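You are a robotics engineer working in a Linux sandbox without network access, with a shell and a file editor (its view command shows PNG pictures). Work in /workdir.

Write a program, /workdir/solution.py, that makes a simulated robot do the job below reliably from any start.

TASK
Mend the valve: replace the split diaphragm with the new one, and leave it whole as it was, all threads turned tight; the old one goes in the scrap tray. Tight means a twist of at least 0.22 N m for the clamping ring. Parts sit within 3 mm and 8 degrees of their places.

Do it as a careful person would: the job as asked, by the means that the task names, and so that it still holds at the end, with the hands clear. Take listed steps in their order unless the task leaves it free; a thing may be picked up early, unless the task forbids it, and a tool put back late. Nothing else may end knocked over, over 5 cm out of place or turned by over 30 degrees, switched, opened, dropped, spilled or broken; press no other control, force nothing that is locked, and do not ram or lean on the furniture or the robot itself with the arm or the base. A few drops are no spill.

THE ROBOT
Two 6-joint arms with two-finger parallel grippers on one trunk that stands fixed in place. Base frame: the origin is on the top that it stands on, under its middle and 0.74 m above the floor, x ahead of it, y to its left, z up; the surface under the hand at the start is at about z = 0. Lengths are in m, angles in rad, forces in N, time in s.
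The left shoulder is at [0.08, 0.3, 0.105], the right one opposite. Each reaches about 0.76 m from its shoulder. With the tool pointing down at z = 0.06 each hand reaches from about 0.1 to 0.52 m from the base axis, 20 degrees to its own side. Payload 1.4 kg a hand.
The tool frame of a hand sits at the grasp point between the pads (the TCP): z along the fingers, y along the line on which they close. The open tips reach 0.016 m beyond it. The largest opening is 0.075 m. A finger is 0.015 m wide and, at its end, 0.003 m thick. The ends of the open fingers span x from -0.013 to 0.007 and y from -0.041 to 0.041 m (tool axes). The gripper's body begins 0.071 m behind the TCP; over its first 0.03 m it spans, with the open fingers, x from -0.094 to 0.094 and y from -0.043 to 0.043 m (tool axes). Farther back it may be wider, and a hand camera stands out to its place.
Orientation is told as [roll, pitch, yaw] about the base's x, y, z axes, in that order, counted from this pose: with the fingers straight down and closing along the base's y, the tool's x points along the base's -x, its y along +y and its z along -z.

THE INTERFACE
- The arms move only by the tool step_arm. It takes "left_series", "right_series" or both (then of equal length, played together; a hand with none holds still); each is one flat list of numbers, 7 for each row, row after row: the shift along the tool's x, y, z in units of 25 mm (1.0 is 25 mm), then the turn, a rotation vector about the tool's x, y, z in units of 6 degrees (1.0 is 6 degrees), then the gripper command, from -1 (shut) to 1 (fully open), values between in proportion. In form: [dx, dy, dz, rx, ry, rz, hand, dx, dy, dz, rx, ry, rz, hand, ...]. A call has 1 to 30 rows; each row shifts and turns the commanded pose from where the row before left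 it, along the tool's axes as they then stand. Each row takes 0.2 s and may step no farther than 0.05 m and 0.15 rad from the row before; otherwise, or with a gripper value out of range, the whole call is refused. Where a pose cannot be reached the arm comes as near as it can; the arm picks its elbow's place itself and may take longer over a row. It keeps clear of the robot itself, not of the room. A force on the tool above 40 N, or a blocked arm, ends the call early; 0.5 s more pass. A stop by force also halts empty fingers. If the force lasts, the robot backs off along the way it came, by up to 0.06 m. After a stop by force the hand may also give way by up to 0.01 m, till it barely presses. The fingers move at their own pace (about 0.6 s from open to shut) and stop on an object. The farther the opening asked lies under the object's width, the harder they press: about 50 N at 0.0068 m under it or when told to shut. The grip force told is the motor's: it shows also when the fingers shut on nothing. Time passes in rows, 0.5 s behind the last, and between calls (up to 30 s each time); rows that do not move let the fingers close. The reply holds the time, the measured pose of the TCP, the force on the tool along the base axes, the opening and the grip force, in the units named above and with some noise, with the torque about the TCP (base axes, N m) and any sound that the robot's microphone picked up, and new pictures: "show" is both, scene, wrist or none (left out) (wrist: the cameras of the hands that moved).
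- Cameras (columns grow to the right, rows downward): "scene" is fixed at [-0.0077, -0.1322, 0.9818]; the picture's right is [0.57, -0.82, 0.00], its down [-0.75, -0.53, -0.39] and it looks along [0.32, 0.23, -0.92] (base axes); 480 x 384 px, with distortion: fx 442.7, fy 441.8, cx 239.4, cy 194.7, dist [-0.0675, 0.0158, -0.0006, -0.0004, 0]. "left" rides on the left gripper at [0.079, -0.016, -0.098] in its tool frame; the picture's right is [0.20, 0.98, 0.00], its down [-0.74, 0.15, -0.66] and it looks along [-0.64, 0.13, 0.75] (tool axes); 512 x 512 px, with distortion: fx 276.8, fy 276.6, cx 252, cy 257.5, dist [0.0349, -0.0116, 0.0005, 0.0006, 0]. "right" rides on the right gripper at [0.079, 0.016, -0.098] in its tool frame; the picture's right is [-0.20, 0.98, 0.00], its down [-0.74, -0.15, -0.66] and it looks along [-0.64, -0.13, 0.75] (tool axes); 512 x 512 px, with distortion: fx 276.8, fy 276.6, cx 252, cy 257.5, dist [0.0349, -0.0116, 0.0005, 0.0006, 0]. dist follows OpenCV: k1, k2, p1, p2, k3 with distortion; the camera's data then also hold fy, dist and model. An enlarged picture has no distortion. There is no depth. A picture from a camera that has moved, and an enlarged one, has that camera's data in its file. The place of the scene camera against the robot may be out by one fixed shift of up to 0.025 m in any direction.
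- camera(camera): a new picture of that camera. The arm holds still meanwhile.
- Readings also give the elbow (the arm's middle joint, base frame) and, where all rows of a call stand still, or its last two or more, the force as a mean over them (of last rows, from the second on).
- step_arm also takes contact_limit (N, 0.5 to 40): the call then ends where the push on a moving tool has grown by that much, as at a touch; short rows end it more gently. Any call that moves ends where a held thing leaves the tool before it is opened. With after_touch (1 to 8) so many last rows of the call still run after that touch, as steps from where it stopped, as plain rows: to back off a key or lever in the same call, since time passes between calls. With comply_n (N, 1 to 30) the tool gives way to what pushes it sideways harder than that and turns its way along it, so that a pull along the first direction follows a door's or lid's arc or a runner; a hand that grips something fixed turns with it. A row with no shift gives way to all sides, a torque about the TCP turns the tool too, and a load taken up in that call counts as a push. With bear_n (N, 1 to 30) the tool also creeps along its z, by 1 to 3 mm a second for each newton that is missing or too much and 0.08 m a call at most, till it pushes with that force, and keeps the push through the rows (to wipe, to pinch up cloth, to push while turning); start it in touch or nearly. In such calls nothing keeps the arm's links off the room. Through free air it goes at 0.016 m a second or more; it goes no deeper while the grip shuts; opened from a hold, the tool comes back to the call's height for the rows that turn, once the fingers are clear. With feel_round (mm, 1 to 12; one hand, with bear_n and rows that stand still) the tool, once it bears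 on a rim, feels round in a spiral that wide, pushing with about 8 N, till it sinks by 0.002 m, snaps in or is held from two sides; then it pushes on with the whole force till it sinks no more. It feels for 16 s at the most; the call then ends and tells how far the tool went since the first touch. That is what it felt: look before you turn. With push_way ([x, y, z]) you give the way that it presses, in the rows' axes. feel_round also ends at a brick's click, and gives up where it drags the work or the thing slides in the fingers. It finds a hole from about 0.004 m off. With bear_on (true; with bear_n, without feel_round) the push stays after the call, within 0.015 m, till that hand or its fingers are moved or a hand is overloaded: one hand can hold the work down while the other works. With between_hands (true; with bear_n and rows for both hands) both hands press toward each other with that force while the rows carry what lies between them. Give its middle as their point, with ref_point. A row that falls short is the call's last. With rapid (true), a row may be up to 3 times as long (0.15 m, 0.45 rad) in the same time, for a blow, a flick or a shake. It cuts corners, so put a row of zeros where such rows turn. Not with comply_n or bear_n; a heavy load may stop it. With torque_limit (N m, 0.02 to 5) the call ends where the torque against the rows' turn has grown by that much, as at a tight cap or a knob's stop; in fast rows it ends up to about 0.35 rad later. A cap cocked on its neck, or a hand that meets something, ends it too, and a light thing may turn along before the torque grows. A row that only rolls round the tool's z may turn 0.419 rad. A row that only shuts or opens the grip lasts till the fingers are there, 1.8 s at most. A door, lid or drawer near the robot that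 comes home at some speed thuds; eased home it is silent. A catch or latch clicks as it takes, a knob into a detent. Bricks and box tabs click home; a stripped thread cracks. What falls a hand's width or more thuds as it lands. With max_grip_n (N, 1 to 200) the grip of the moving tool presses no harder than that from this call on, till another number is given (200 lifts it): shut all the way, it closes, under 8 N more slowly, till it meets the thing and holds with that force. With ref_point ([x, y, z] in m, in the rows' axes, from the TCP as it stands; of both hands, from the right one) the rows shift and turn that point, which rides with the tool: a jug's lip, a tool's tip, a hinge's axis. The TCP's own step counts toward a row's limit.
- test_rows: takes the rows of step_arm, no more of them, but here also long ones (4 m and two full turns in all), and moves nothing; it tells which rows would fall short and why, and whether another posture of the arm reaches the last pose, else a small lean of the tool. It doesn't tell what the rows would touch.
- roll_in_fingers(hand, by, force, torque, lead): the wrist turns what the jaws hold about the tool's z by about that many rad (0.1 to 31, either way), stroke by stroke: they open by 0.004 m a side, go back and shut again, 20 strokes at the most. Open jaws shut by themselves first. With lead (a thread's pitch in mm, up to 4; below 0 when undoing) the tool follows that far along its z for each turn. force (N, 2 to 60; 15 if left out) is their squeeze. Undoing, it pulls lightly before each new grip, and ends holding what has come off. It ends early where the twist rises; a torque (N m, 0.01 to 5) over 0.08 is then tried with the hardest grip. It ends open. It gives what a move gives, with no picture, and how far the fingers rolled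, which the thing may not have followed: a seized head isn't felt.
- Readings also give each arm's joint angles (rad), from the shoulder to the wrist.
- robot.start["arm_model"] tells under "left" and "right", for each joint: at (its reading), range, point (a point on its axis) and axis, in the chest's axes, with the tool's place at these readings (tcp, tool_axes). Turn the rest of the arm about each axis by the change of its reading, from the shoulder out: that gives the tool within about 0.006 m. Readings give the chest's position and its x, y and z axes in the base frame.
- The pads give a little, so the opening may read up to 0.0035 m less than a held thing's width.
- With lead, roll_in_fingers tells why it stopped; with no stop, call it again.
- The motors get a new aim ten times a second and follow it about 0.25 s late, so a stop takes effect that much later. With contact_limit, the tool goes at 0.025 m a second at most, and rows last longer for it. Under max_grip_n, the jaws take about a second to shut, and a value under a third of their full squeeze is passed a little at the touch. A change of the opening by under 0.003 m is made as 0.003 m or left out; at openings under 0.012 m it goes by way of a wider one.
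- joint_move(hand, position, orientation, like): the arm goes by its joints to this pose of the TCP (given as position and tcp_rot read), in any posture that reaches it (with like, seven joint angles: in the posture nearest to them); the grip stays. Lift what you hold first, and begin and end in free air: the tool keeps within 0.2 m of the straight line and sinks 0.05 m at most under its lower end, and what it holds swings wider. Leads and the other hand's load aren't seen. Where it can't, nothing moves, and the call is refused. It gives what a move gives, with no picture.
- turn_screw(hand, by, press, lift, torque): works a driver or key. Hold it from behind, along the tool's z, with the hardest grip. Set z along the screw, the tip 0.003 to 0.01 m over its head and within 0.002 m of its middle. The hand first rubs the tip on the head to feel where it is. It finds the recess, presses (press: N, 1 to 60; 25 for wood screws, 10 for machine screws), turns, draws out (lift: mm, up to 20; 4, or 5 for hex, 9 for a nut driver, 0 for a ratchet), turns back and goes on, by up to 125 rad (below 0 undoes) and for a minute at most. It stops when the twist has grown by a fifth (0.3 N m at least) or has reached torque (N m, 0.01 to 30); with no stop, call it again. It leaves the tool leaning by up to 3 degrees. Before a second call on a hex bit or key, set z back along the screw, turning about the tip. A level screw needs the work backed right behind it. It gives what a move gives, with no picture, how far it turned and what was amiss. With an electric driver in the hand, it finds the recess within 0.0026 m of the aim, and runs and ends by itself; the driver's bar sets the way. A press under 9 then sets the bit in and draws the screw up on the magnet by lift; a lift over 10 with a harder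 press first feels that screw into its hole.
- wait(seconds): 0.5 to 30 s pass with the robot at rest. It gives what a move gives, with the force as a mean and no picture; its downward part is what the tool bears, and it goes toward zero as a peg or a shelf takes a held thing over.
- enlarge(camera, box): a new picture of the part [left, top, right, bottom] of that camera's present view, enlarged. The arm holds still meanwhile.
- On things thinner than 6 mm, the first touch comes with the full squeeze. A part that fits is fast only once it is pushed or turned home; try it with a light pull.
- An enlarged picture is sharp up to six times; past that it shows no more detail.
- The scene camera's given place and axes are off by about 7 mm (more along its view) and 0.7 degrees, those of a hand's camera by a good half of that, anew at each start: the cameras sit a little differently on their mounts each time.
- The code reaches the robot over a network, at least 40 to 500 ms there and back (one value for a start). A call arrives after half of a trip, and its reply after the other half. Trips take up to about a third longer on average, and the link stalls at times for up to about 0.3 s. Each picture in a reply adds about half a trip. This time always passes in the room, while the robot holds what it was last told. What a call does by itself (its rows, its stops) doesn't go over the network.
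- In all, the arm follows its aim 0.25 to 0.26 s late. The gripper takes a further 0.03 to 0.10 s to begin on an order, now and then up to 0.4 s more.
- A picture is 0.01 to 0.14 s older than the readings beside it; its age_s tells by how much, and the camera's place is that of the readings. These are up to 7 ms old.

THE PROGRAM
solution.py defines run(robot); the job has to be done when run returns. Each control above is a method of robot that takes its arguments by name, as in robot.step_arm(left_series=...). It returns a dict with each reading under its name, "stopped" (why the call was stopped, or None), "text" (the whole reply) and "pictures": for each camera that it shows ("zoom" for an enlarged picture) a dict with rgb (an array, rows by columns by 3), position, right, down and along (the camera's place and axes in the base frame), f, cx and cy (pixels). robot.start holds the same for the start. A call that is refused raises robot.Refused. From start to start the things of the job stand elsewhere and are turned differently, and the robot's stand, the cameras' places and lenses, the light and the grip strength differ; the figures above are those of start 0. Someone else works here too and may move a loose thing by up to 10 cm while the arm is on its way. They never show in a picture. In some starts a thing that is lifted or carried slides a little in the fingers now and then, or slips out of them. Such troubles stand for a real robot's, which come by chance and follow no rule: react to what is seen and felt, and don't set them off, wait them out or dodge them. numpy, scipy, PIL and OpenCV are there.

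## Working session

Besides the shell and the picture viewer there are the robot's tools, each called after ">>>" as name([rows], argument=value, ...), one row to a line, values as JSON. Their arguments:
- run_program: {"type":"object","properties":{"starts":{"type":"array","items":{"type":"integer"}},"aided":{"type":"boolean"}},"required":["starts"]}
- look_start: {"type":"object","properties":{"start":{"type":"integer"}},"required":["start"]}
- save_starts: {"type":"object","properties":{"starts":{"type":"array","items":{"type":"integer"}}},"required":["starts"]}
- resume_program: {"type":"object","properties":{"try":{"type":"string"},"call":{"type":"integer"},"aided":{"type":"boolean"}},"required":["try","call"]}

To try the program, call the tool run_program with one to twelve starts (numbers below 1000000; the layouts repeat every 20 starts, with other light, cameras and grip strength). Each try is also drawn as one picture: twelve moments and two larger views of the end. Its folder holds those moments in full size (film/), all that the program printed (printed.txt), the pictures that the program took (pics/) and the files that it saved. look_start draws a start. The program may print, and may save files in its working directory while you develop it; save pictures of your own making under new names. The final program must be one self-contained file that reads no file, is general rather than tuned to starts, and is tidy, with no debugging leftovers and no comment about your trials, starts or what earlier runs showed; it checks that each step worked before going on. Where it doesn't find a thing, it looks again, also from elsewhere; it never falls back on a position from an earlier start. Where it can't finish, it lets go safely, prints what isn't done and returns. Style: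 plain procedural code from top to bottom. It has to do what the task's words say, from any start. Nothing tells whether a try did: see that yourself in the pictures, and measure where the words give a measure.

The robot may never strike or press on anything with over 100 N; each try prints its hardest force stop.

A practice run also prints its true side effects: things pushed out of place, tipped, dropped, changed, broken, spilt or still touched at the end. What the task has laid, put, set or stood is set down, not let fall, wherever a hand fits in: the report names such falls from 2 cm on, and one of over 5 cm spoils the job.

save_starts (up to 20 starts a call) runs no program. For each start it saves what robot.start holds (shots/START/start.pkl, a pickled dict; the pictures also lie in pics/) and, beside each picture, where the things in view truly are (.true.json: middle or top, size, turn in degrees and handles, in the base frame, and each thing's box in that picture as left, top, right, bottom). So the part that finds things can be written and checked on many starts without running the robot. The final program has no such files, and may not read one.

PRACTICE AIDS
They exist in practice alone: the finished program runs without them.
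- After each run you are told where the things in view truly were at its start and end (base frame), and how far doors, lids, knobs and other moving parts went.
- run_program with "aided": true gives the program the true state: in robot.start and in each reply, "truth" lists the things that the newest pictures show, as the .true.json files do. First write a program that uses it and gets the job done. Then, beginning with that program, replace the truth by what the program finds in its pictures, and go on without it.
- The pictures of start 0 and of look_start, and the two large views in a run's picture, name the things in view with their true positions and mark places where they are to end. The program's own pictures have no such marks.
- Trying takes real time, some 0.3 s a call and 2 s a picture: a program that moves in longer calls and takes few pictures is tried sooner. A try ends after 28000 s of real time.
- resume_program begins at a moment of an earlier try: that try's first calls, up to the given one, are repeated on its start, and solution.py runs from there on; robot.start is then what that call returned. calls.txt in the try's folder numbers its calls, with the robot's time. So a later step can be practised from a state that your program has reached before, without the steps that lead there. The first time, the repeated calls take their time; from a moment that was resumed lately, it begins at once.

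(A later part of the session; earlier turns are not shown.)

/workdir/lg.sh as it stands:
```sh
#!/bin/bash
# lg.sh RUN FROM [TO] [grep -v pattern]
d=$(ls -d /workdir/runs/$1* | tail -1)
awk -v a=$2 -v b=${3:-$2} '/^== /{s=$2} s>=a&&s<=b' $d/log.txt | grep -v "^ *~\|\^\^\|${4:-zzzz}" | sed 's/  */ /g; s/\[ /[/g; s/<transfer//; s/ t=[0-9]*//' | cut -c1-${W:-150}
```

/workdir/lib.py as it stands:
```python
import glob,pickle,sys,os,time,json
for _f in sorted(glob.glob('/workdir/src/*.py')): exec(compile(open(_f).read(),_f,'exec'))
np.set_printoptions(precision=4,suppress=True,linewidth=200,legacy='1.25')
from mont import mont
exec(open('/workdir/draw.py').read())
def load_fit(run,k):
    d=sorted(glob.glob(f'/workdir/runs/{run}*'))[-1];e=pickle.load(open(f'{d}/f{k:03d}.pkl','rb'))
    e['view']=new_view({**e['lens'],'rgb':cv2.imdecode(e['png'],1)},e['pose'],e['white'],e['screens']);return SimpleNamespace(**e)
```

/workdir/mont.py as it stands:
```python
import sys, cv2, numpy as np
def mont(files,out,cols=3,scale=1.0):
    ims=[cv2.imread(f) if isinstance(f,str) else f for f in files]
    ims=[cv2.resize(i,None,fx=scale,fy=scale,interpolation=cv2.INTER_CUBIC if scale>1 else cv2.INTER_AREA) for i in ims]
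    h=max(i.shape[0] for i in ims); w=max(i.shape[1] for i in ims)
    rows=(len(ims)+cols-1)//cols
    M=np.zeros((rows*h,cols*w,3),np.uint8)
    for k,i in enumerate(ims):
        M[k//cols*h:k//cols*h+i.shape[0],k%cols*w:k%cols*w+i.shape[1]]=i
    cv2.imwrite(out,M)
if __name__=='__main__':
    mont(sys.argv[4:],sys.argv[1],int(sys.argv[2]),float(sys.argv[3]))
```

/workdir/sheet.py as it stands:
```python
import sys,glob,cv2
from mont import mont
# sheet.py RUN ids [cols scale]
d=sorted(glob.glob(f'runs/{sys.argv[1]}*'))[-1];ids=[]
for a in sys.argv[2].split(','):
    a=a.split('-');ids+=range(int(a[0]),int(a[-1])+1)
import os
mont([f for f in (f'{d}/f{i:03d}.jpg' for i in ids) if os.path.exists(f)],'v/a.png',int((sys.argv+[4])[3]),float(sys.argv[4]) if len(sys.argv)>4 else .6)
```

>>> run_program(starts=[9,14,13,8,18,0,1,17,19,6,20,23], aided=true)

```text
start 9: the program ran to its end; ended at 1298 s after 638 calls; force stops 0; side effects: none; picture: runs/036_start9/film.png
truly, at the start (base frame, m): returned valve body middle [0.235, 0.01, 0.024], turned -48.0 degrees; new diaphragm middle [0.307, 0.174, 0.019], turned -63.0 degrees; solenoid coil middle [0.238, 0.013, 0.077], turned -48.0 degrees; clamping ring middle [0.235, 0.01, 0.049], turned -48.0 degrees; coil cap middle [0.235, 0.01, 0.104], turned -48.0 degrees; scrap tray top [0.256, -0.246, 0.004], turned -71.0 degrees; valve repair tray middle [0.299, 0.258, 0.006], turned -87.0 degrees; scrap tray middle [0.256, -0.246, 0.014], turned -71.0 degrees; solenoid valve leaflet middle [0.537, 0.123, 0.133], turned -88.0 degrees
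truly, at the end (base frame, m): returned valve body middle [0.235, 0.01, 0.024], turned -49.0 degrees; solenoid coil middle [0.238, 0.013, 0.077], turned -49.0 degrees; clamping ring middle [0.235, 0.01, 0.049], turned -26.0 degrees; coil cap middle [0.235, 0.011, 0.104], turned -49.0 degrees; split diaphragm middle [0.24, -0.235, 0.018], turned -62.0 degrees; scrap tray top [0.257, -0.248, 0.004], turned -71.0 degrees; valve repair tray middle [0.299, 0.258, 0.006], turned -87.0 degrees; scrap tray middle [0.257, -0.248, 0.014], turned -71.0 degrees; solenoid valve leaflet middle [0.537, 0.123, 0.133], turned -88.0 degrees
The ring was turned tight with 0.35 N m.
calls 638 real 992

start 14: the program ran to its end; ended at 1123 s after 582 calls; force stops 0; side effects: none; picture: runs/036_start14/film.png
truly, at the start (base frame, m): returned valve body middle [0.341, 0.096, 0.024], turned -85.0 degrees; new diaphragm middle [0.24, 0.358, 0.019], turned 149.0 degrees; solenoid coil middle [0.344, 0.096, 0.077], turned -85.0 degrees; clamping ring middle [0.341, 0.096, 0.049], turned -85.0 degrees; coil cap middle [0.341, 0.096, 0.104], turned -85.0 degrees; scrap tray top [0.272, -0.145, 0.004], turned -102.0 degrees; valve repair tray middle [0.253, 0.367, 0.006], turned -99.0 degrees; scrap tray middle [0.272, -0.145, 0.014], turned -102.0 degrees; solenoid valve leaflet middle [0.536, 0.0, 0.133], turned -89.0 degrees
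truly, at the end (base frame, m): returned valve body middle [0.341, 0.096, 0.024], turned -85.0 degrees; solenoid coil middle [0.344, 0.096, 0.077], turned -85.0 degrees; clamping ring middle [0.341, 0.096, 0.049], turned -67.0 degrees; coil cap middle [0.341, 0.096, 0.104], turned -86.0 degrees; split diaphragm middle [0.261, -0.116, 0.018], turned -114.0 degrees; scrap tray top [0.272, -0.145, 0.004], turned -102.0 degrees; valve repair tray middle [0.253, 0.367, 0.006], turned -99.0 degrees; scrap tray middle [0.272, -0.145, 0.014], turned -102.0 degrees; solenoid valve leaflet middle [0.536, 0.0, 0.133], turned -89.0 degrees
The ring was turned tight with 0.34 N m.
calls 582 real 925

start 13: the program ran to its end; ended at 1162 s after 581 calls; force stops 0; side effects: none; picture: runs/036_start13/film.png
truly, at the start (base frame, m): returned valve body middle [0.177, 0.068, 0.024], turned -38.0 degrees; new diaphragm middle [0.295, 0.333, 0.019], turned -117.0 degrees; solenoid coil middle [0.179, 0.071, 0.077], turned -38.0 degrees; clamping ring middle [0.177, 0.068, 0.049], turned -38.0 degrees; coil cap middle [0.177, 0.068, 0.104], turned -38.0 degrees; scrap tray top [0.31, -0.133, 0.004], turned -109.0 degrees; solenoid valve leaflet middle [0.522, 0.205, 0.133], turned -89.0 degrees; valve repair tray middle [0.295, 0.361, 0.006], turned -91.0 degrees; scrap tray middle [0.31, -0.133, 0.014], turned -109.0 degrees
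truly, at the end (base frame, m): returned valve body middle [0.177, 0.068, 0.024], turned -38.0 degrees; solenoid coil middle [0.178, 0.071, 0.077], turned -36.0 degrees; clamping ring middle [0.177, 0.068, 0.049], turned -12.0 degrees; coil cap middle [0.176, 0.068, 0.104], turned -38.0 degrees; split diaphragm middle [0.307, -0.102, 0.018], turned -33.0 degrees; scrap tray top [0.31, -0.133, 0.004], turned -109.0 degrees; valve repair tray middle [0.295, 0.361, 0.006], turned -91.0 degrees; solenoid valve leaflet middle [0.522, 0.205, 0.133], turned -89.0 degrees; scrap tray middle [0.31, -0.133, 0.014], turned -109.0 degrees
The ring was turned tight with 0.39 N m.
calls 581 real 907

start 8: the program ran to its end; ended at 1283 s after 597 calls; force stops 0; side effects: none; picture: runs/036_start8/film.png
truly, at the start (base frame, m): returned valve body middle [0.409, 0.169, 0.024], turned -108.0 degrees; new diaphragm middle [0.314, 0.411, 0.019], turned 49.0 degrees; solenoid coil middle [0.413, 0.168, 0.077], turned -108.0 degrees; clamping ring middle [0.409, 0.169, 0.049], turned -108.0 degrees; coil cap middle [0.409, 0.169, 0.104], turned -108.0 degrees; valve repair tray middle [0.337, 0.448, 0.006], turned -77.0 degrees; solenoid valve leaflet middle [0.611, 0.213, 0.133], turned -87.0 degrees; scrap tray middle [0.34, -0.099, 0.014], turned -119.0 degrees
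truly, at the end (base frame, m): returned valve body middle [0.409, 0.169, 0.024], turned -108.0 degrees; solenoid coil middle [0.412, 0.168, 0.077], turned -107.0 degrees; clamping ring middle [0.409, 0.169, 0.049], turned -86.0 degrees; coil cap middle [0.409, 0.169, 0.104], turned -108.0 degrees; split diaphragm middle [0.342, -0.07, 0.018], turned -140.0 degrees; scrap tray top [0.34, -0.099, 0.004], turned -119.0 degrees; valve repair tray middle [0.337, 0.448, 0.006], turned -77.0 degrees; solenoid valve leaflet middle [0.611, 0.213, 0.133], turned -87.0 degrees; scrap tray middle [0.34, -0.099, 0.014], turned -119.0 degrees
The ring was turned tight with 0.36 N m.
calls 597 real 992

start 18: the program ran to its end; ended at 1130 s after 553 calls; force stops 0; side effects: none; picture: runs/036_start18/film.png
truly, at the start (base frame, m): returned valve body middle [0.275, 0.189, 0.024], turned -73.0 degrees; new diaphragm middle [0.158, 0.394, 0.019], turned -100.0 degrees; solenoid coil middle [0.279, 0.19, 0.077], turned -73.0 degrees; clamping ring middle [0.275, 0.189, 0.049], turned -73.0 degrees; coil cap middle [0.275, 0.189, 0.104], turned -73.0 degrees; scrap tray top [0.205, -0.057, 0.004], turned -114.0 degrees; solenoid valve leaflet middle [0.526, 0.219, 0.133], turned -89.0 degrees; valve repair tray middle [0.211, 0.483, 0.006], turned -95.0 degrees; scrap tray middle [0.205, -0.057, 0.014], turned -114.0 degrees
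truly, at the end (base frame, m): returned valve body middle [0.275, 0.189, 0.024], turned -73.0 degrees; solenoid coil middle [0.278, 0.19, 0.077], turned -74.0 degrees; clamping ring middle [0.275, 0.189, 0.049], turned -52.0 degrees; coil cap middle [0.275, 0.189, 0.104], turned -74.0 degrees; split diaphragm middle [0.188, -0.079, 0.018], turned -118.0 degrees; scrap tray top [0.205, -0.057, 0.004], turned -114.0 degrees; solenoid valve leaflet middle [0.526, 0.219, 0.133], turned -89.0 degrees; valve repair tray middle [0.211, 0.483, 0.006], turned -95.0 degrees; scrap tray middle [0.205, -0.057, 0.014], turned -114.0 degrees
The ring was turned tight with 0.34 N m.
calls 553 real 892

start 0: the program ran to its end; ended at 1390 s after 677 calls; force stops 0; side effects: none; picture: runs/036_start0/film.png
truly, at the start (base frame, m): returned valve body middle [0.198, 0.054, 0.024], turned -145.0 degrees; new diaphragm middle [0.281, 0.202, 0.019], turned 41.0 degrees; solenoid coil middle [0.2, 0.051, 0.077], turned -145.0 degrees; clamping ring middle [0.198, 0.054, 0.049], turned -145.0 degrees; coil cap middle [0.198, 0.054, 0.104], turned -145.0 degrees; scrap tray top [0.306, -0.139, 0.004], turned -61.0 degrees; valve repair tray middle [0.298, 0.293, 0.006], turned -94.0 degrees; scrap tray middle [0.306, -0.139, 0.014], turned -61.0 degrees; solenoid valve leaflet middle [0.603, 0.131, 0.133], turned -94.0 degrees
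truly, at the end (base frame, m): returned valve body middle [0.198, 0.054, 0.024], turned -145.0 degrees; core tube middle [0.198, 0.054, 0.077], turned 43.0 degrees; solenoid coil middle [0.2, 0.051, 0.077], turned -145.0 degrees; clamping ring middle [0.198, 0.054, 0.049], turned -124.0 degrees; coil cap middle [0.198, 0.054, 0.104], turned -142.0 degrees; split diaphragm middle [0.281, -0.124, 0.018], turned -148.0 degrees; scrap tray top [0.306, -0.139, 0.004], turned -61.0 degrees; valve repair tray middle [0.298, 0.293, 0.006], turned -94.0 degrees; solenoid valve leaflet middle [0.603, 0.131, 0.133], turned -94.0 degrees; scrap tray middle [0.306, -0.139, 0.014], turned -61.0 degrees
Trying to take the core tube off: stopped in row 7 (left hand): the held thing left the tool; the commanded pose is now the measured one
core tube: it is not seen where it was
Trying to take the core tube off: stopped in row 7 (left hand): the held thing left the tool; the commanded pose is now the measured one
The ring was turned tight with 0.35 N m.
calls 677 real 1054

start 1: the program ran to its end; ended at 1127 s after 562 calls; force stops 0; side effects: none; picture: runs/036_start1/film.png
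truly, at the start (base frame, m): returned valve body middle [0.281, 0.124, 0.024], turned -76.0 degrees; new diaphragm middle [0.325, 0.375, 0.019], turned 85.0 degrees; solenoid coil middle [0.284, 0.125, 0.077], turned -76.0 degrees; clamping ring middle [0.281, 0.124, 0.049], turned -76.0 degrees; coil cap middle [0.281, 0.124, 0.104], turned -76.0 degrees; scrap tray top [0.339, -0.08, 0.004], turned -82.0 degrees; valve repair tray middle [0.303, 0.4, 0.006], turned -78.0 degrees; scrap tray middle [0.339, -0.08, 0.014], turned -82.0 degrees; solenoid valve leaflet middle [0.579, 0.09, 0.133], turned -80.0 degrees
truly, at the end (base frame, m): returned valve body middle [0.281, 0.124, 0.024], turned -76.0 degrees; solenoid coil middle [0.284, 0.124, 0.077], turned -78.0 degrees; clamping ring middle [0.281, 0.124, 0.049], turned -52.0 degrees; coil cap middle [0.281, 0.124, 0.104], turned -76.0 degrees; split diaphragm middle [0.322, -0.057, 0.018], turned -91.0 degrees; scrap tray top [0.339, -0.08, 0.004], turned -82.0 degrees; valve repair tray middle [0.303, 0.4, 0.006], turned -78.0 degrees; solenoid valve leaflet middle [0.579, 0.09, 0.133], turned -80.0 degrees; scrap tray middle [0.339, -0.08, 0.014], turned -82.0 degrees
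The ring was turned tight with 0.33 N m.
Trying to put the coil on: it is not seen where it was
coil: it is not seen where it was
calls 562 real 910

start 17: the program ran to its end; ended at 1122 s after 581 calls; force stops 0; side effects: none; picture: runs/036_start17/film.png
truly, at the start (base frame, m): returned valve body middle [0.303, 0.153, 0.024], turned -41.0 degrees; new diaphragm middle [0.301, 0.459, 0.019], turned 143.0 degrees; solenoid coil middle [0.306, 0.155, 0.077], turned -41.0 degrees; clamping ring middle [0.303, 0.153, 0.049], turned -41.0 degrees; coil cap middle [0.303, 0.153, 0.104], turned -41.0 degrees; scrap tray top [0.331, -0.108, 0.004], turned -119.0 degrees; valve repair tray middle [0.328, 0.465, 0.006], turned -81.0 degrees; scrap tray middle [0.331, -0.108, 0.014], turned -119.0 degrees; solenoid valve leaflet middle [0.596, 0.143, 0.133], turned -96.0 degrees
truly, at the end (base frame, m): returned valve body middle [0.303, 0.153, 0.024], turned -41.0 degrees; solenoid coil middle [0.306, 0.156, 0.077], turned -41.0 degrees; clamping ring middle [0.303, 0.153, 0.049], turned -20.0 degrees; coil cap middle [0.303, 0.153, 0.104], turned -41.0 degrees; split diaphragm middle [0.333, -0.08, 0.018], turned -64.0 degrees; scrap tray top [0.331, -0.108, 0.004], turned -119.0 degrees; valve repair tray middle [0.328, 0.465, 0.006], turned -81.0 degrees; solenoid valve leaflet middle [0.596, 0.143, 0.133], turned -96.0 degrees; scrap tray middle [0.331, -0.108, 0.014], turned -119.0 degrees
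Trying to take the coil off: stopped in row 15 (left hand): the held thing left the tool; the commanded pose is now the measured one
The ring was turned tight with 0.37 N m.
calls 581 real 902

start 19: the program ran to its end; ended at 1227 s after 594 calls; force stops 0; side effects: none; picture: runs/036_start19/film.png
truly, at the start (base frame, m): returned valve body middle [0.348, 0.1, 0.024], turned -125.0 degrees; new diaphragm middle [0.337, 0.347, 0.019], turned 140.0 degrees; solenoid coil middle [0.351, 0.098, 0.077], turned -125.0 degrees; clamping ring middle [0.348, 0.1, 0.049], turned -125.0 degrees; coil cap middle [0.348, 0.1, 0.104], turned -125.0 degrees; scrap tray top [0.332, -0.122, 0.004], turned -124.0 degrees; valve repair tray middle [0.309, 0.382, 0.006], turned -79.0 degrees; solenoid valve leaflet middle [0.564, 0.168, 0.133], turned -92.0 degrees; scrap tray middle [0.332, -0.122, 0.014], turned -124.0 degrees
truly, at the end (base frame, m): returned valve body middle [0.348, 0.1, 0.024], turned -125.0 degrees; solenoid coil middle [0.35, 0.099, 0.077], turned -125.0 degrees; clamping ring middle [0.348, 0.1, 0.049], turned -101.0 degrees; coil cap middle [0.348, 0.1, 0.104], turned -126.0 degrees; split diaphragm middle [0.335, -0.098, 0.018], turned -147.0 degrees; scrap tray top [0.332, -0.122, 0.004], turned -124.0 degrees; valve repair tray middle [0.309, 0.382, 0.006], turned -79.0 degrees; solenoid valve leaflet middle [0.564, 0.168, 0.133], turned -92.0 degrees; scrap tray middle [0.332, -0.122, 0.014], turned -124.0 degrees
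Trying to take the coil off: stopped in row 5 (left hand): the held thing left the tool; the commanded pose is now the measured one
The ring was turned tight with 0.34 N m.
coil: it is not seen where it was
calls 594 real 972

start 6: the program ran to its end; ended at 1090 s after 595 calls; force stops 0; side effects: none; picture: runs/036_start6/film.png
truly, at the start (base frame, m): returned valve body middle [0.274, 0.144, 0.024], turned -148.0 degrees; new diaphragm middle [0.307, 0.296, 0.019], turned -154.0 degrees; solenoid coil middle [0.276, 0.141, 0.077], turned -148.0 degrees; clamping ring middle [0.274, 0.144, 0.049], turned -148.0 degrees; coil cap middle [0.274, 0.144, 0.104], turned -148.0 degrees; solenoid valve leaflet middle [0.564, 0.286, 0.133], turned -88.0 degrees; valve repair tray middle [0.294, 0.393, 0.006], turned -76.0 degrees; scrap tray middle [0.358, -0.106, 0.014], turned -62.0 degrees
truly, at the end (base frame, m): returned valve body middle [0.274, 0.144, 0.024], turned -148.0 degrees; solenoid coil middle [0.274, 0.141, 0.077], turned -148.0 degrees; clamping ring middle [0.274, 0.144, 0.049], turned -124.0 degrees; coil cap middle [0.273, 0.144, 0.104], turned -148.0 degrees; split diaphragm middle [0.335, -0.093, 0.018], turned -168.0 degrees; scrap tray top [0.358, -0.106, 0.004], turned -62.0 degrees; valve repair tray middle [0.294, 0.393, 0.006], turned -76.0 degrees; solenoid valve leaflet middle [0.564, 0.286, 0.133], turned -88.0 degrees; scrap tray middle [0.358, -0.106, 0.014], turned -62.0 degrees
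The ring was turned tight with 0.35 N m.
calls 595 real 915

start 20: the program ran to its end; ended at 1209 s after 647 calls; force stops 0; side effects: none; picture: runs/036_start20/film.png
truly, at the start (base frame, m): returned valve body middle [0.198, 0.054, 0.024], turned -145.0 degrees; new diaphragm middle [0.281, 0.202, 0.019], turned 41.0 degrees; solenoid coil middle [0.2, 0.051, 0.077], turned -145.0 degrees; clamping ring middle [0.198, 0.054, 0.049], turned -145.0 degrees; coil cap middle [0.198, 0.054, 0.104], turned -145.0 degrees; scrap tray top [0.306, -0.139, 0.004], turned -61.0 degrees; valve repair tray middle [0.298, 0.293, 0.006], turned -94.0 degrees; scrap tray middle [0.306, -0.139, 0.014], turned -61.0 degrees; solenoid valve leaflet middle [0.603, 0.131, 0.133], turned -94.0 degrees
truly, at the end (base frame, m): returned valve body middle [0.198, 0.054, 0.024], turned -145.0 degrees; solenoid coil middle [0.2, 0.052, 0.077], turned -144.0 degrees; clamping ring middle [0.198, 0.054, 0.049], turned -129.0 degrees; coil cap middle [0.198, 0.055, 0.104], turned -145.0 degrees; split diaphragm middle [0.281, -0.124, 0.018], turned -148.0 degrees; scrap tray top [0.306, -0.139, 0.004], turned -61.0 degrees; valve repair tray middle [0.298, 0.293, 0.006], turned -94.0 degrees; solenoid valve leaflet middle [0.603, 0.131, 0.133], turned -94.0 degrees; scrap tray middle [0.306, -0.139, 0.014], turned -61.0 degrees
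Trying to put the new diaphragm in: stopped in row 7 (left hand): the held thing left the tool; the commanded pose is now the measured one
new diaphragm: it is not seen where it was
Trying to put the new diaphragm in: stopped in row 8 (left hand): the held thing left the tool; the commanded pose is now the measured one
Trying to put the ring on: it is not seen where it was
ring: it is not seen where it was
The ring was turned tight with 0.34 N m.
calls 647 real 978

start 23: the program ran to its end; ended at 1580 s after 675 calls; force stops 0; side effects: none; picture: runs/036_start23/film.png
truly, at the start (base frame, m): returned valve body middle [0.291, 0.114, 0.024], turned -105.0 degrees; new diaphragm middle [0.309, 0.26, 0.019], turned -44.0 degrees; solenoid coil middle [0.295, 0.113, 0.077], turned -105.0 degrees; clamping ring middle [0.291, 0.114, 0.049], turned -105.0 degrees; coil cap middle [0.291, 0.114, 0.104], turned -105.0 degrees; scrap tray top [0.334, -0.111, 0.004], turned -91.0 degrees; valve repair tray middle [0.337, 0.356, 0.006], turned -92.0 degrees; scrap tray middle [0.334, -0.111, 0.014], turned -91.0 degrees; solenoid valve leaflet middle [0.609, 0.058, 0.133], turned -89.0 degrees
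truly, at the end (base frame, m): returned valve body middle [0.291, 0.114, 0.024], turned -105.0 degrees; solenoid coil middle [0.295, 0.112, 0.077], turned -108.0 degrees; clamping ring middle [0.291, 0.114, 0.049], turned 145.0 degrees; coil cap middle [0.292, 0.113, 0.104], turned 168.0 degrees; split diaphragm middle [0.321, -0.084, 0.018], turned -120.0 degrees; scrap tray top [0.334, -0.111, 0.004], turned -91.0 degrees; valve repair tray middle [0.337, 0.356, 0.006], turned -92.0 degrees; scrap tray middle [0.334, -0.111, 0.014], turned -91.0 degrees; solenoid valve leaflet middle [0.609, 0.058, 0.133], turned -89.0 degrees
Trying to put the ring on: stopped in row 7 (left hand): the held thing left the tool; the commanded pose is now the measured one
ring: it is not seen where it was
ring: it is not seen where it was
The ring was turned tight with 0.34 N m.
cap: it is not seen where it was
calls 675 real 1244
```

```bash
cd /workdir; W=170 ./lg.sh 036_start1/ 16 16 "move " | head -60
```

```text
awk: fatal: cannot open file `/workdir/runs/036_start1/solution.py/log.txt' for reading: Not a directory
```

```bash
cd /workdir && for s in 9 14 13 8 18 0 1 17 19 6 20 23; do echo "-- $s"; grep -h "  fit " runs/036_start$s/log.txt | awk '{for(i=1;i<=NF;i++) if($i~/^share=/){split($i,a,"=");if(a[2]<0.72) print}}' | grep -v "hunt<\|spot_valve" | cut -c1-160; done
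```

```text
-- 9
  fit 10 n=15 closely<measure_valve share=0.71 at=[241.5   6.2  -2.4] tilt=0.011 off=[-0.2  2.8 -2.4 10.5  2.9  3.7]
  fit 11 n=15 measure_valve<find_valve share=0.71 at=[241.5   6.4  -2.1] tilt=0.014 off=[ -0.2   3.    7.9  14.    2.1 123.5]
  fit 12 n=15 closely<measure_valve share=0.71 at=[241.5   6.3  -2.3] tilt=0.014 off=[-0.  -0.1 -0.2 -0.6 -0.1 -0.1]
  fit 65 n=268 measure_held<take share=0.69 at=[245.    0.8  71.7] tilt=0.065 off=[ 0.5  0.6 14.5 54.7 58.   1.3]
  fit 84 n=362 measure_part<find share=0.68 at=[307.4 295.    3. ] tilt=0.003 off=[-1.   1.7 -0.9 -2.3 -1.3 -0. ]
-- 14
  fit 46 n=170 measure_part<find share=0.66 at=[331.7 100.6  45.2] tilt=0.005 off=[-0.3  0.2  6.2  0.9  4.8  0. ]
  fit 94 n=514 measure_part<check_seated share=0.71 at=[331.6 100.8  40.9] tilt=0.004 off=[-0.4  0.4  1.9  2.4  2.9 -0. ]
-- 13
-- 8
  fit 46 n=172 measure_part<find share=0.66 at=[420.5 174.1  45.4] tilt=0.005 off=[-0.1  0.5  6.4  1.2  4.4  0. ]
  fit 92 n=516 measure_part<check_seated share=0.68 at=[420.2 173.8  40.8] tilt=0.004 off=[-0.4  0.2  1.8  1.2  4.  -0. ]
-- 18
-- 0
  fit 45 n=177 measure_part<find share=0.71 at=[211.9  61.3  45.5] tilt=0.005 off=[-0.3  0.6  6.5  3.5  2.9 -0. ]
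  fit 47 n=181 measure_part<take share=0.71 at=[211.4  60.5  44.7] tilt=0.005 off=[-0.8 -0.2  5.7  4.3  1.5 -0. ]
  fit 56 n=227 measure_part<find share=0.40 at=[285.8 188.8  19. ] tilt=1.551 off=[   2.8   20.5   19.4 1368.3  858.3 -851.8]
  fit 91 n=341 measure_part<find share=0.69 at=[276.4 360.3  21.4] tilt=1.787 off=[ 0.7  1.1 -1.1 56.3 -7.2 15.6]
  fit 95 n=373 measure_part<park share=0.70 at=[251.6 380.4  -1.4] tilt=0.015 off=[-3.8  4.4 -4.8  8.2 12.6  0. ]
  fit 97 n=378 measure_part<take share=0.69 at=[255.9 385.5   3.7] tilt=0.026 off=[  -1.9   -0.4    3.7   23.2   12.  -402.8]
  fit 103 n=409 measure_part<find share=0.69 at=[355.5 341.4   3.6] tilt=0.007 off=[ 0.2  2.2 -0.7  2.7  6.4  0. ]
  fit 109 n=447 measure_part<check_seated share=0.70 at=[212.   61.2  45.1] tilt=0.004 off=[-0.3  0.5  6.1  3.5  1.8 -0. ]
  fit 113 n=599 measure_part<check_seated share=0.71 at=[211.9  61.4  41. ] tilt=0.005 off=[-0.3  0.7  2.   4.6  2.6 -0. ]
-- 1
  fit 91 n=485 measure_part<take share=0.40 at=[320.6 460.2  17.2] tilt=0.886 off=[  -4.9    0.8   10.3 1150.1  435.1 2553.8]
  fit 92 n=490 measure_part<find share=0.24 at=[322.  463.1  21.8] tilt=1.092 off=[  -3.5    3.7   15.  1404.9  568.9 2467.5]
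-- 17
-- 19
  fit 51 n=195 measure_part<find share=0.67 at=[336.1 110.8  45.3] tilt=0.006 off=[-0.3  0.3  6.3  1.8  5.3  0. ]
  fit 91 n=375 measure_part<check_seated share=0.71 at=[336.1 110.7  45.1] tilt=0.003 off=[-0.3  0.2  6.1  2.4  2.4 -0. ]
  fit 95 n=516 measure_part<check_seated share=0.67 at=[336.1 110.9  40.9] tilt=0.005 off=[-0.3  0.4  1.9  2.4  4.2  0. ]
  fit 96 n=519 measure_part<find share=0.26 at=[334.5 441.9  23.4] tilt=1.110 off=[  -3.8    1.2   19.2 1462.1  522.7 2484.8]
-- 6
  fit 75 n=273 measure_part<find share=0.67 at=[238.  448.6   3.6] tilt=0.009 off=[ 1.6  2.  -4.5  8.1  3.2  0. ]
  fit 76 n=276 measure_part<take share=0.70 at=[238.7 448.6   4. ] tilt=0.010 off=[ 0.6  0.2  0.5  8.9  4.9 -0. ]
-- 20
  fit 69 n=292 measure_part<find share=0.35 at=[208.8  64.4  50.5] tilt=0.238 off=[ -3.2   3.    8.5 168.5 169.3 263.1]
  fit 93 n=348 measure_part<take share=0.71 at=[256.2 379.    1.9] tilt=0.022 off=[ 0.4 -0.6 -0.  16.5 14.   0. ]
  fit 100 n=380 measure_part<take share=0.10 at=[369.  329.4  32.6] tilt=2.724 off=[   13.7   -13.8    28.8 -2688.5  1033.1   523.2]
  fit 101 n=385 measure_part<find share=0.10 at=[371.  343.   22.2] tilt=0.850 off=[   15.7    -0.2    18.4 -1259.3  -256.8  2840.4]
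-- 23
  fit 44 n=174 measure_part<find share=0.67 at=[281.3 115.   45. ] tilt=0.005 off=[-0.4  0.6  6.   1.6  4.4  0. ]
  fit 46 n=178 measure_part<take share=0.68 at=[280.3 115.5  45.3] tilt=0.004 off=[-1.4  1.   6.3  2.8  2.3  0. ]
  fit 81 n=334 measure_part<find share=0.40 at=[326.3 210.7  24.4] tilt=1.553 off=[   -9.5    11.1    24.6  1336.9  1153.8 -1475.1]
  fit 95 n=339 measure_part<find share=0.37 at=[226.  160.5  31.1] tilt=2.063 off=[  -9.6    0.9    3.4 -159.8 -302.   -75.1]
  fit 108 n=342 measure_part<hunt share=0.43 at=[279.9 122.4  44.2] tilt=2.711 off=[ -3.1   1.    1.9  -2.8 -18.7  -6.5]
  fit 121 n=345 measure_part<hunt share=0.45 at=[278.9 126.5  22.6] tilt=0.238 off=[  12.8  -12.9   -6.6 -183.7 -309.5  -86.3]
  fit 122 n=346 measure_part<hunt share=0.48 at=[291.  157.9  45.4] tilt=2.352 off=[ 3.2 -1.3  0.5  0.1  1.3  0.1]
  fit 147 n=351 measure_part<hunt share=0.68 at=[285.2  28.6  46.9] tilt=2.226 off=[-6.   1.5 -0.  -3.5 -3.4 -5.4]
  fit 160 n=354 measure_part<hunt share=0.56 at=[214.9 171.4  22.2] tilt=1.234 off=[ 1.1 -1.5 -0.1 -3.   1.9  9.5]
  fit 173 n=357 measure_part<hunt share=0.39 at=[282.6 125.3  21.5] tilt=0.301 off=[-0.7 -3.4 -0.5  6.6 -0.1 -0.1]
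  fit 193 n=392 measure_part<take share=0.64 at=[310.1 429.6  29.1] tilt=1.563 off=[-1.7 -0.7 -3.9  5.   6.2  1.6]
  fit 203 n=455 measure_part<check_seated share=0.70 at=[281.1 114.9  45.4] tilt=0.005 off=[-0.6  0.4  6.4  2.7  4.1  0. ]
  fit 207 n=592 measure_part<check_seated share=0.67 at=[281.2 114.8  40.8] tilt=0.004 off=[-0.5  0.4  1.8  1.3  3.9 -0. ]
  fit 217 n=640 measure_part<find share=0.00 at=[379.2 290.1  15.6] tilt=1.200 off=[  -2.7    5.7    8.  -538.6 1073.   102.5]
```

```bash
cd /workdir && ls runs/036_start1 | head -30; cat > lg.sh <<'EOF'
#!/bin/bash
# lg.sh RUN FROM [TO] [grep -v pattern]
d=/workdir/runs/$1; [ -d $d ] || d=$(ls -d /workdir/runs/$1* | tail -1)
awk -v a=$2 -v b=${3:-$2} '/^== /{s=$2} s>=a&&s<=b' $d/log.txt | grep -v "^ *~\|\^\^\|${4:-zzzz}" | sed 's/  */ /g; s/\[ /[/g; s/<transfer//; s/ t=[0-9]*//' | cut -c1-${W:-150}
EOF
sed -i "s|d=sorted(glob.glob(f'runs/{sys.argv\[1\]}\*'))\[-1\]|d=sorted(glob.glob(f'runs/{sys.argv[1]}*'))[0]|" sheet.py; sed -i "s|runs/{run}\*'))\[-1\]|runs/{run}*'))[0]|" lib.py
grep "  fit \|PRINT" runs/036_start1/log.txt | sed -n '88,108p' | cut -c1-150; echo;  grep "  fit \|PRINT" runs/036_start23/log.txt | grep -v "hunt<\| hunt" | sed -n '78,125p' | cut -c1-150
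```

```text
c0.pkl
c1.pkl
c10.pkl
c11.pkl
c12.pkl
c13.pkl
c14.pkl
c15.pkl
c16.pkl
c17.pkl
c18.pkl
c2.pkl
c3.pkl
c4.pkl
c5.pkl
c6.pkl
c7.pkl
c8.pkl
c9.pkl
calls.txt
end.pkl
f001.jpg
f001.pkl
f002.jpg
f002.pkl
f003.jpg
f003.pkl
f004.jpg
f004.pkl
f005.jpg
  fit 88 n=478 closely<measure_valve share=0.99 at=[260.3 124.2   1.7] tilt=0.003 off=[-0.2 -0.9  1.7  2.5 -0.7 -4.9]
  fit 89 n=479 measure_part<check_seated share=0.78 at=[260.1 125.6  40.9] tilt=0.005 off=[-0.4  0.4  1.9  2.7  4.1  0. ]
  PRINT 479 The ring was turned tight with 0.33 N m.
  fit 90 n=482 measure_part<find share=0.84 at=[325.4 459.6   6.8] tilt=0.017 off=[ 0.4  2.3 -2.  15.4  7.6 -0. ]
  fit 91 n=485 measure_part<take share=0.40 at=[320.6 460.2  17.2] tilt=0.886 off=[  -4.9    0.8   10.3 1150.1  435.1 2553.8]
  PRINT 485 Trying to put the coil on: it is not seen where it was
  fit 92 n=490 measure_part<find share=0.24 at=[322.  463.1  21.8] tilt=1.092 off=[  -3.5    3.7   15.  1404.9  568.9 2467.5]
  PRINT 490 coil: it is not seen where it was
  fit 93 n=492 hunt<find share=0.93 at=[288.9 480.8   6.4] tilt=0.014 off=[  1.4 -14.2   2.4   3.2  13.6  -0. ]
  fit 94 n=492 hunt<find share=0.31 at=[331.4 525.3  20.2] tilt=1.103 off=[  -16.1     0.3    16.2   165.7 -1563.1 -2545.9]
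  fit 95 n=492 hunt<find share=0.00 at=[312.6 392.   30.3] tilt=1.800 off=[   17.6    -5.5    26.3  1450.9 -1257.2  -997.6]
  fit 96 n=492 hunt<find share=0.37 at=[253.1 423.7  22.5] tilt=1.551 off=[    0.6   -21.3    18.5   880.2 -1589.4 -1621.1]
  fit 97 n=492 hunt<find share=0.40 at=[380.6 421.7  13.3] tilt=0.946 off=[ -29.4  -13.3   13.3  676.4  828.1 1605. ]
  fit 98 n=492 hunt<find share=0.37 at=[412.6 397.3  38.3] tilt=2.124 off=[   30.1    17.3    34.3  1749.1 -1394.1  -801.8]
  fit 99 n=492 hunt<find share=0.28 at=[224.3 414.7  29.7] tilt=1.809 off=[  -5.7  -12.8   25.7  588.7 2175.1 1716.1]
  fit 100 n=492 hunt<find share=0.00 at=[304.  318.4  30.3] tilt=1.800 off=[   -1.    -29.1    26.3   331.8 -2307.5 -1831.1]
  fit 101 n=492 hunt<find share=0.08 at=[329.6 595.1  40.9] tilt=2.691 off=[    4.6    12.6    40.9  1664.  -2293.2  -529.8]
  fit 102 n=492 hunt<find share=0.38 at=[213.9 541.5  26.7] tilt=1.892 off=[  -8.6    4.    26.7 1880.6  230.   144.8]
  fit 103 n=492 hunt<find share=0.60 at=[178.3 490.3  38. ] tilt=2.062 off=[ -11.7   15.3   34.  2043.7  283.   104.4]
  fit 104 n=492 hunt<find share=0.40 at=[423.7 357.7  33.6] tilt=2.137 off=[    1.2     0.2    33.6  1760.5 -1397.8  -787.6]
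  fit 105 n=493 measure_part<hunt share=0.84 at=[288.  479.9   6.2] tilt=0.016 off=[-1.2 -0.9 -0.2  5.3 15.  -0. ]

  fit 147 n=351 measure_part<hunt share=0.68 at=[285.2  28.6  46.9] tilt=2.226 off=[-6.   1.5 -0.  -3.5 -3.4 -5.4]
  fit 160 n=354 measure_part<hunt share=0.56 at=[214.9 171.4  22.2] tilt=1.234 off=[ 1.1 -1.5 -0.1 -3.   1.9  9.5]
  fit 173 n=357 measure_part<hunt share=0.39 at=[282.6 125.3  21.5] tilt=0.301 off=[-0.7 -3.4 -0.5  6.6 -0.1 -0.1]
  fit 186 n=360 measure_part<hunt share=0.86 at=[388.  317.7  20.2] tilt=3.131 off=[-3.  -1.5 -0.3  9.1  4.6  0. ]
  fit 187 n=362 measure_part<find share=0.86 at=[388.3 315.3  26.6] tilt=3.134 off=[ 0.3 -2.6  6.3  6.4 -4.3  0. ]
  fit 188 n=365 measure_part<take share=0.95 at=[386.7 314.8  25.3] tilt=3.135 off=[-1.6 -0.6 -1.3  5.2 -3.9 -0. ]
  fit 189 n=372 measure_held<take share=0.97 at=[381.9 315.3  46.2] tilt=3.126 off=[-0.1  0.2 12.6 -1.5 -0.2  0. ]
  fit 190 n=376 measure_held<park share=0.98 at=[322.2 435.5  91.2] tilt=1.711 off=[ 0.   0.1 11.8 -1.  -1.4 -0.7]
  fit 191 n=386 measure_part<park share=0.97 at=[312.7 429.5  36.2] tilt=1.567 off=[-1.1 -7.2  1.2  2.4  3.  -5.5]
  fit 192 n=389 measure_part<find share=0.79 at=[311.8 430.3  33. ] tilt=1.570 off=[-0.9  0.8 -3.2  0.3  0.4  5.9]
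  fit 193 n=392 measure_part<take share=0.64 at=[310.1 429.6  29.1] tilt=1.563 off=[-1.7 -0.7 -3.9  5.   6.2  1.6]
  fit 194 n=400 measure_held<take share=0.76 at=[309.6 424.5  52.4] tilt=1.566 off=[ 2.1 -1.1 12.1 -1.8 -2.3  0.9]
  fit 195 n=405 measure_held<park share=0.98 at=[340.7 397.4  66.3] tilt=0.026 off=[-0.1  0.1 11.8  0.  -2.2 -0.1]
  fit 196 n=416 measure_part<park share=0.82 at=[340.8 393.5   5.1] tilt=0.001 off=[ 0.4  0.1 -1.1  0.  -0.8  0. ]
  fit 197 n=419 measure_part<find share=0.78 at=[342.7 395.4   6.5] tilt=0.009 off=[1.9 1.8 1.4 7.3 5.9 0. ]
  fit 198 n=422 measure_part<take share=0.89 at=[341.4 395.5   6.1] tilt=0.010 off=[-1.4  0.2 -0.4  7.8  6.7  0. ]
  fit 199 n=431 measure_held<take share=0.92 at=[337.  393.5  29.2] tilt=0.021 off=[-0.6 -0.1 12.6 14.3  4.4 -0.3]
  fit 200 n=434 measure_held<put_on share=0.93 at=[280.4 112.8 120.1] tilt=0.003 off=[ 0.1  0.1 11.9  5.3 -3.  -0. ]
  fit 201 n=435 closely<measure_valve share=1.00 at=[280.5 112.8   0.4] tilt=0.003 off=[-1.1 -1.6  0.4 -3.3 -0.5 -2.6]
  fit 202 n=454 closely<measure_valve share=1.00 at=[281.1 115.2   0. ] tilt=0.002 off=[-0.5  0.8  0.   1.7 -0.3 -1.2]
  fit 203 n=455 measure_part<check_seated share=0.70 at=[281.1 114.9  45.4] tilt=0.005 off=[-0.6  0.4  6.4  2.7  4.1  0. ]
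  fit 204 n=458 closely<measure_valve share=0.99 at=[282.6 114.8  -0.8] tilt=0.002 off=[ 0.9  0.3 -0.8  2.1 -0.1  2. ]
  fit 205 n=460 closely<measure_valve share=1.00 at=[280.9 114.4  -0. ] tilt=0.001 off=[-0.7 -0.1 -0.   0.5 -0.3 -1.2]
  fit 206 n=591 closely<measure_valve share=1.00 at=[281.3 113.8   1. ] tilt=0.003 off=[-0.4 -0.7  1.  -2.7  0.9 -0.7]
  fit 207 n=592 measure_part<check_seated share=0.67 at=[281.2 114.8  40.8] tilt=0.004 off=[-0.5  0.4  1.8  1.3  3.9 -0. ]
  PRINT 592 The ring was turned tight with 0.34 N m.
  fit 208 n=595 measure_part<find share=0.84 at=[271.  341.4   5. ] tilt=0.011 off=[ 0.3  1.5 -0.5  9.3  6.2 -0. ]
  fit 209 n=598 measure_part<take share=0.89 at=[270.3 340.8   4.9] tilt=0.012 off=[-0.8 -0.4 -0.1 12.2  1.1  0. ]
  fit 210 n=605 measure_held<take share=0.81 at=[269.9 340.1  28.8] tilt=0.008 off=[-0.6  0.3 12.5 10.1  0.8 -0.1]
  fit 211 n=608 measure_held<put_on share=0.81 at=[282.  114.8 121.8] tilt=0.004 off=[-0.   0.1 12.   1.4 -0.   0. ]
  fit 212 n=609 closely<measure_valve share=1.00 at=[280.6 114.   -0.5] tilt=0.002 off=[-1.1 -0.4 -0.5  1.6  1.  -3.6]
  fit 213 n=620 measure_held<put_on share=0.79 at=[281.4 114.8 121.2] tilt=0.001 off=[-0.  -0.  12.  -0.5  0.5 -0. ]
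  fit 214 n=621 closely<measure_valve share=1.00 at=[281.6 114.4  -0. ] tilt=0.001 off=[-0.  -0.1 -0.  -0.5  0.8  0.4]
  fit 215 n=636 closely<measure_valve share=1.00 at=[282.1 114.6   1. ] tilt=0.002 off=[ 0.5  0.2  1.  -1.7 -1.2  2.3]
  fit 216 n=637 measure_part<check_seated share=0.89 at=[281.8 114.4  59.8] tilt=0.024 off=[   0.1   -0.     0.8   24.2   13.1 1851.5]
  fit 217 n=640 measure_part<find share=0.00 at=[379.2 290.1  15.6] tilt=1.200 off=[  -2.7    5.7    8.  -538.6 1073.   102.5]
  PRINT 640 cap: it is not seen where it was
  fit 230 n=643 measure_part<hunt share=0.85 at=[411.7 247.1   9.1] tilt=0.300 off=[-0.7  0.5  2.9  0.8  0.8 -0.1]
  fit 231 n=645 measure_part<find share=0.88 at=[409.8 244.1  10.1] tilt=0.298 off=[-1.9 -3.   1.1  1.3  1.  -0.1]
  fit 232 n=648 measure_part<take share=0.84 at=[409.6 245.9  10.1] tilt=0.299 off=[-0.2  1.8 -0.1 -0.9  0.6 -0.3]
  fit 233 n=654 measure_held<take share=0.90 at=[409.3 247.3  34.5] tilt=0.284 off=[-0.7  0.4 12.7 -0.5 -0.7  0. ]
  fit 234 n=657 measure_held<put_on share=0.90 at=[282.  115.  120.5] tilt=0.001 off=[ 0.2 -0.  11.8 -0.6 -1.2  0. ]
  fit 235 n=658 closely<measure_valve share=1.00 at=[280.3 114.5   0.6] tilt=0.002 off=[-1.4  0.   0.6  2.1 -0.6 -4.2]
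  fit 236 n=667 closely<measure_valve share=1.00 at=[281.5 114.5  -0.7] tilt=0.003 off=[-0.2  0.1 -0.7 -0.8  2.8 -0.1]
  fit 237 n=668 measure_part<check_seated share=0.89 at=[281.9 114.2  98.6] tilt=0.001 off=[ 0.2 -0.2  1.6 -0.  -0.7 -0. ]
  fit 238 n=671 closely<measure_valve share=0.99 at=[282.4 113.2   0.2] tilt=0.004 off=[ 0.7 -1.3  0.2 -3.8 -1.3 -0.6]
  fit 239 n=672 measure_part<check_seated share=0.93 at=[281.9 114.4  60.3] tilt=0.014 off=[ 0.2 -0.1  1.3  7.  12.1  0. ]
  fit 240 n=673 closely<measure_valve share=1.00 at=[281.8 114.4   0.1] tilt=0.001 off=[ 0.1 -0.1  0.1 -0.7 -0.3  0.1]
```

```bash
cd /workdir && W=190 ./lg.sh 036_start9 11 11 | tail -42
```

```text
== 11 put the split diaphragm in the scrap tray call 252 real 473
 move travel<find err=[0.7 0.7 -0.6] n=253 tip=[383.2 340.5 94.4] F=[-0.02, -0.11, -0.95] Tz=-0.04 w=75.1 pull=[11 -28 -6 11 -5 6]
 move travel<find err=[-4.4 2. 0.1] n=254 tip=[238.1 4.8 100.1] F=[-1.07, 1.86, -0.86] Tz=-0.02 w=75.1 pull=[16 25 -22 10 9 15]
 fit 61 n=255 closely<measure_valve share=1.00 at=[240.8 1.9 -0.1] tilt=0.004 off=[-1.7 -0.9 -0.1 3. -2.2 -3.1]
 fit 62 n=256 measure_part<find share=0.78 at=[243.8 0.8 41.8] tilt=0.006 off=[1.3 -2. -0.2 -4.8 4.2 -0. ]
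 move travel<take err=[0.3 0.1 -0.5] n=257 tip=[244.2 1. 94.5] F=[-0.69, 1.55, -0.36] Tz=-0.02 w=27.3 pull=[17 26 -25 -8 5 15]
 fit 63 n=258 closely<measure_valve share=1.00 at=[242.5 2.1 -0.1] tilt=0.001 off=[0. -0.7 -0.1 -1.1 0.5 -0.6]
 move take<scrap_old err=[-2.6 3.4 -4.6] n=259 tip=[241.3 4.3 83.2] F=[0.14, -0.19, 1.04] Tz=-0.01 w=27.3 pull=[13 25 0 -6 -12 13]
 fit 64 n=260 measure_part<take share=0.88 at=[244.2 0.1 40.7] tilt=0.003 off=[1.7 -2.7 -1.3 0.6 2.5 0. ]
 move settle<take err=[-0.4 0.1 -0.7] n=261 tip=[243.9 0.2 86.1] F=[-1.0, 1.91, -0.98] Tz=0.0 w=27.3 pull=[12 23 -22 9 5 1]
 move descend<take err=[-0.4 0. 0.8] n=262 tip=[243.9 0.1 74.9] F=[0.01, -0.43, 0.87] Tz=0.01 w=27.3 pull=[12 17 7 -9 7 3]
 move descend<take err=[-0.3 0.5 -0.3] n=263 tip=[243.9 0.6 61.8] F=[-0.09, -0.04, 1.05] Tz=0.04 w=27.3 pull=[13 26 1 -5 7 4]
 move descend<take err=[-1.3 0.7 1. ] n=264 tip=[243. 0.8 60.1] F=[0.04, -0.1, 0.45] Tz=-0.01 w=27.3 pull=[11 28 4 -11 3 13]
 descend take<scrap_old [] 0.4 n=264 tip=[243. 0.8 60.1] F=[0.04, -0.1, 0.45] Tz=-0.01 w=27.3 pull=[11 28 4 -11 3 13]
 move settle<take err=[0.3 -0.5 1.4] n=265 tip=[244.5 -0.4 61.1] F=[-0.9, 1.59, -0.42] Tz=0.05 w=27.3 pull=[12 14 -20 -5 8 1]
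 set_fingers take<scrap_old [0] n=266 tip=[244.4 -0.4 61.2] F=[-0.81, 1.29, -0.07] Tz=0.02 w=9.7 pull=[11 15 -20 -5 5 0]
 move lift<take err=[0.3 0. 3.4] n=267 tip=[244.6 0.1 69.2] F=[-0.12, 0.18, -1.39] Tz=0.01 w=9.7 pull=[12 -10 -30 17 6 6]
 fit 65 n=268 measure_held<take share=0.69 at=[245. 0.8 71.7] tilt=0.065 off=[0.5 0.6 14.5 54.7 58. 1.3]
 move travel<discard err=[-4.9 5.3 -1.6] n=269 tip=[232.6 -183.4 81. ] F=[-1.11, 3.56, -1.4] Tz=0.0 w=9.7 pull=[13 49 -69 19 -9 -2]
 fit 66 n=271 measure_held<discard share=0.91 at=[232. -182.3 81.2] tilt=0.281 off=[-0.6 1.1 12.1 -67.4 -41.9 5.3]
 move travel<set_down err=[0.6 1.5 -4.5] n=272 tip=[239.7 -241.1 44.6] F=[-0.93, 3.47, -1.22] Tz=0.02 w=9.7 pull=[15 43 -60 2 5 3]
 move set_down<discard err=[-1. 4.9 -0.4] n=273 tip=[238.2 -237.8 27.6] F=[1.62, -3.34, -0.03] Tz=0.0 w=9.7 pull=[14 -14 -17 -4 -10 14]
 move descend<set_down err=[-1. 0.5 -3.1] n=274 tip=[238.2 -242.1 19.6] F=[0.17, -0.02, 0.57] Tz=-0.02 w=9.7 pull=[11 29 5 -16 -10 14]
 move descend<set_down err=[0.9 -0.4 2.5] n=275 tip=[240.1 -243.1 20.2] F=[0.9, -2.92, 0.49] Tz=-0.02 w=9.7 pull=[12 -31 24 -28 3 11]
 move descend<set_down err=[-0.1 0.1 3.3] n=276 tip=[239.1 -242.6 16. ] F=[1.32, -3.89, 0.68] Tz=0.0 w=9.7 pull=[12 -25 16 -26 -9 3]
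 move descend<set_down err=[-0.3 -0.1 8.2] n=277 tip=[238.8 -242.7 15.9] F=[1.12, -3.07, 2.0] Tz=0.02 w=9.7 pull=[11 -10 6 -21 -7 13]
 move descend<set_down err=[0.4 -2.5 11.7] n=278 tip=[239.6 -245.1 14.4] F=[-0.59, 1.07, 7.69] Tz=0.01 w=9.7 pull=[10 51 14 -20 2 1]
 descend set_down<discard [] 4.2 n=278 tip=[239.6 -245.1 14.4] F=[-0.59, 1.07, 7.69] Tz=0.01 w=9.7 pull=[10 51 14 -20 2 1]
 relax let_go<set_down [] n=279 tip=[240. -246. 15.7] F=[0.39, -0.95, 2.77] Tz=-0.02 w=9.7 pull=[9 14 -28 9 1 9]
 set_fingers let_go<set_down [0.0257] n=280 tip=[237.7 -241.2 32.4] F=[0.57, -1.26, 0.57] Tz=-0.03 w=25.7 pull=[9 14 -29 10 1 9]
 move let_go<set_down err=[1.1 -2.8 -3.3] n=281 tip=[238.8 -244. 53.7] F=[-1.0, 3.37, -1.1] Tz=-0.02 w=25.7 pull=[9 40 -60 39 -1 8]
 move travel<find err=[0.2 1.2 -2.4] n=282 tip=[239. -242.8 59.6] F=[-1.21, 3.73, -0.91] Tz=0.01 w=74.8 pull=[10 47 -70 44 0 10]
 move travel<find err=[0.3 1.4 -18.1] n=283 tip=[226. -201.3 78.9] F=[-0.1, 0.04, -0.34] Tz=0.0 w=74.8 pull=[11 24 -78 55 0 13]
 fit 67 n=284 measure_part<find share=0.94 at=[242.6 -248.3 9.7] tilt=0.007 off=[4.3 -7.7 0.8 -7.2 0.5 -0. ]
```

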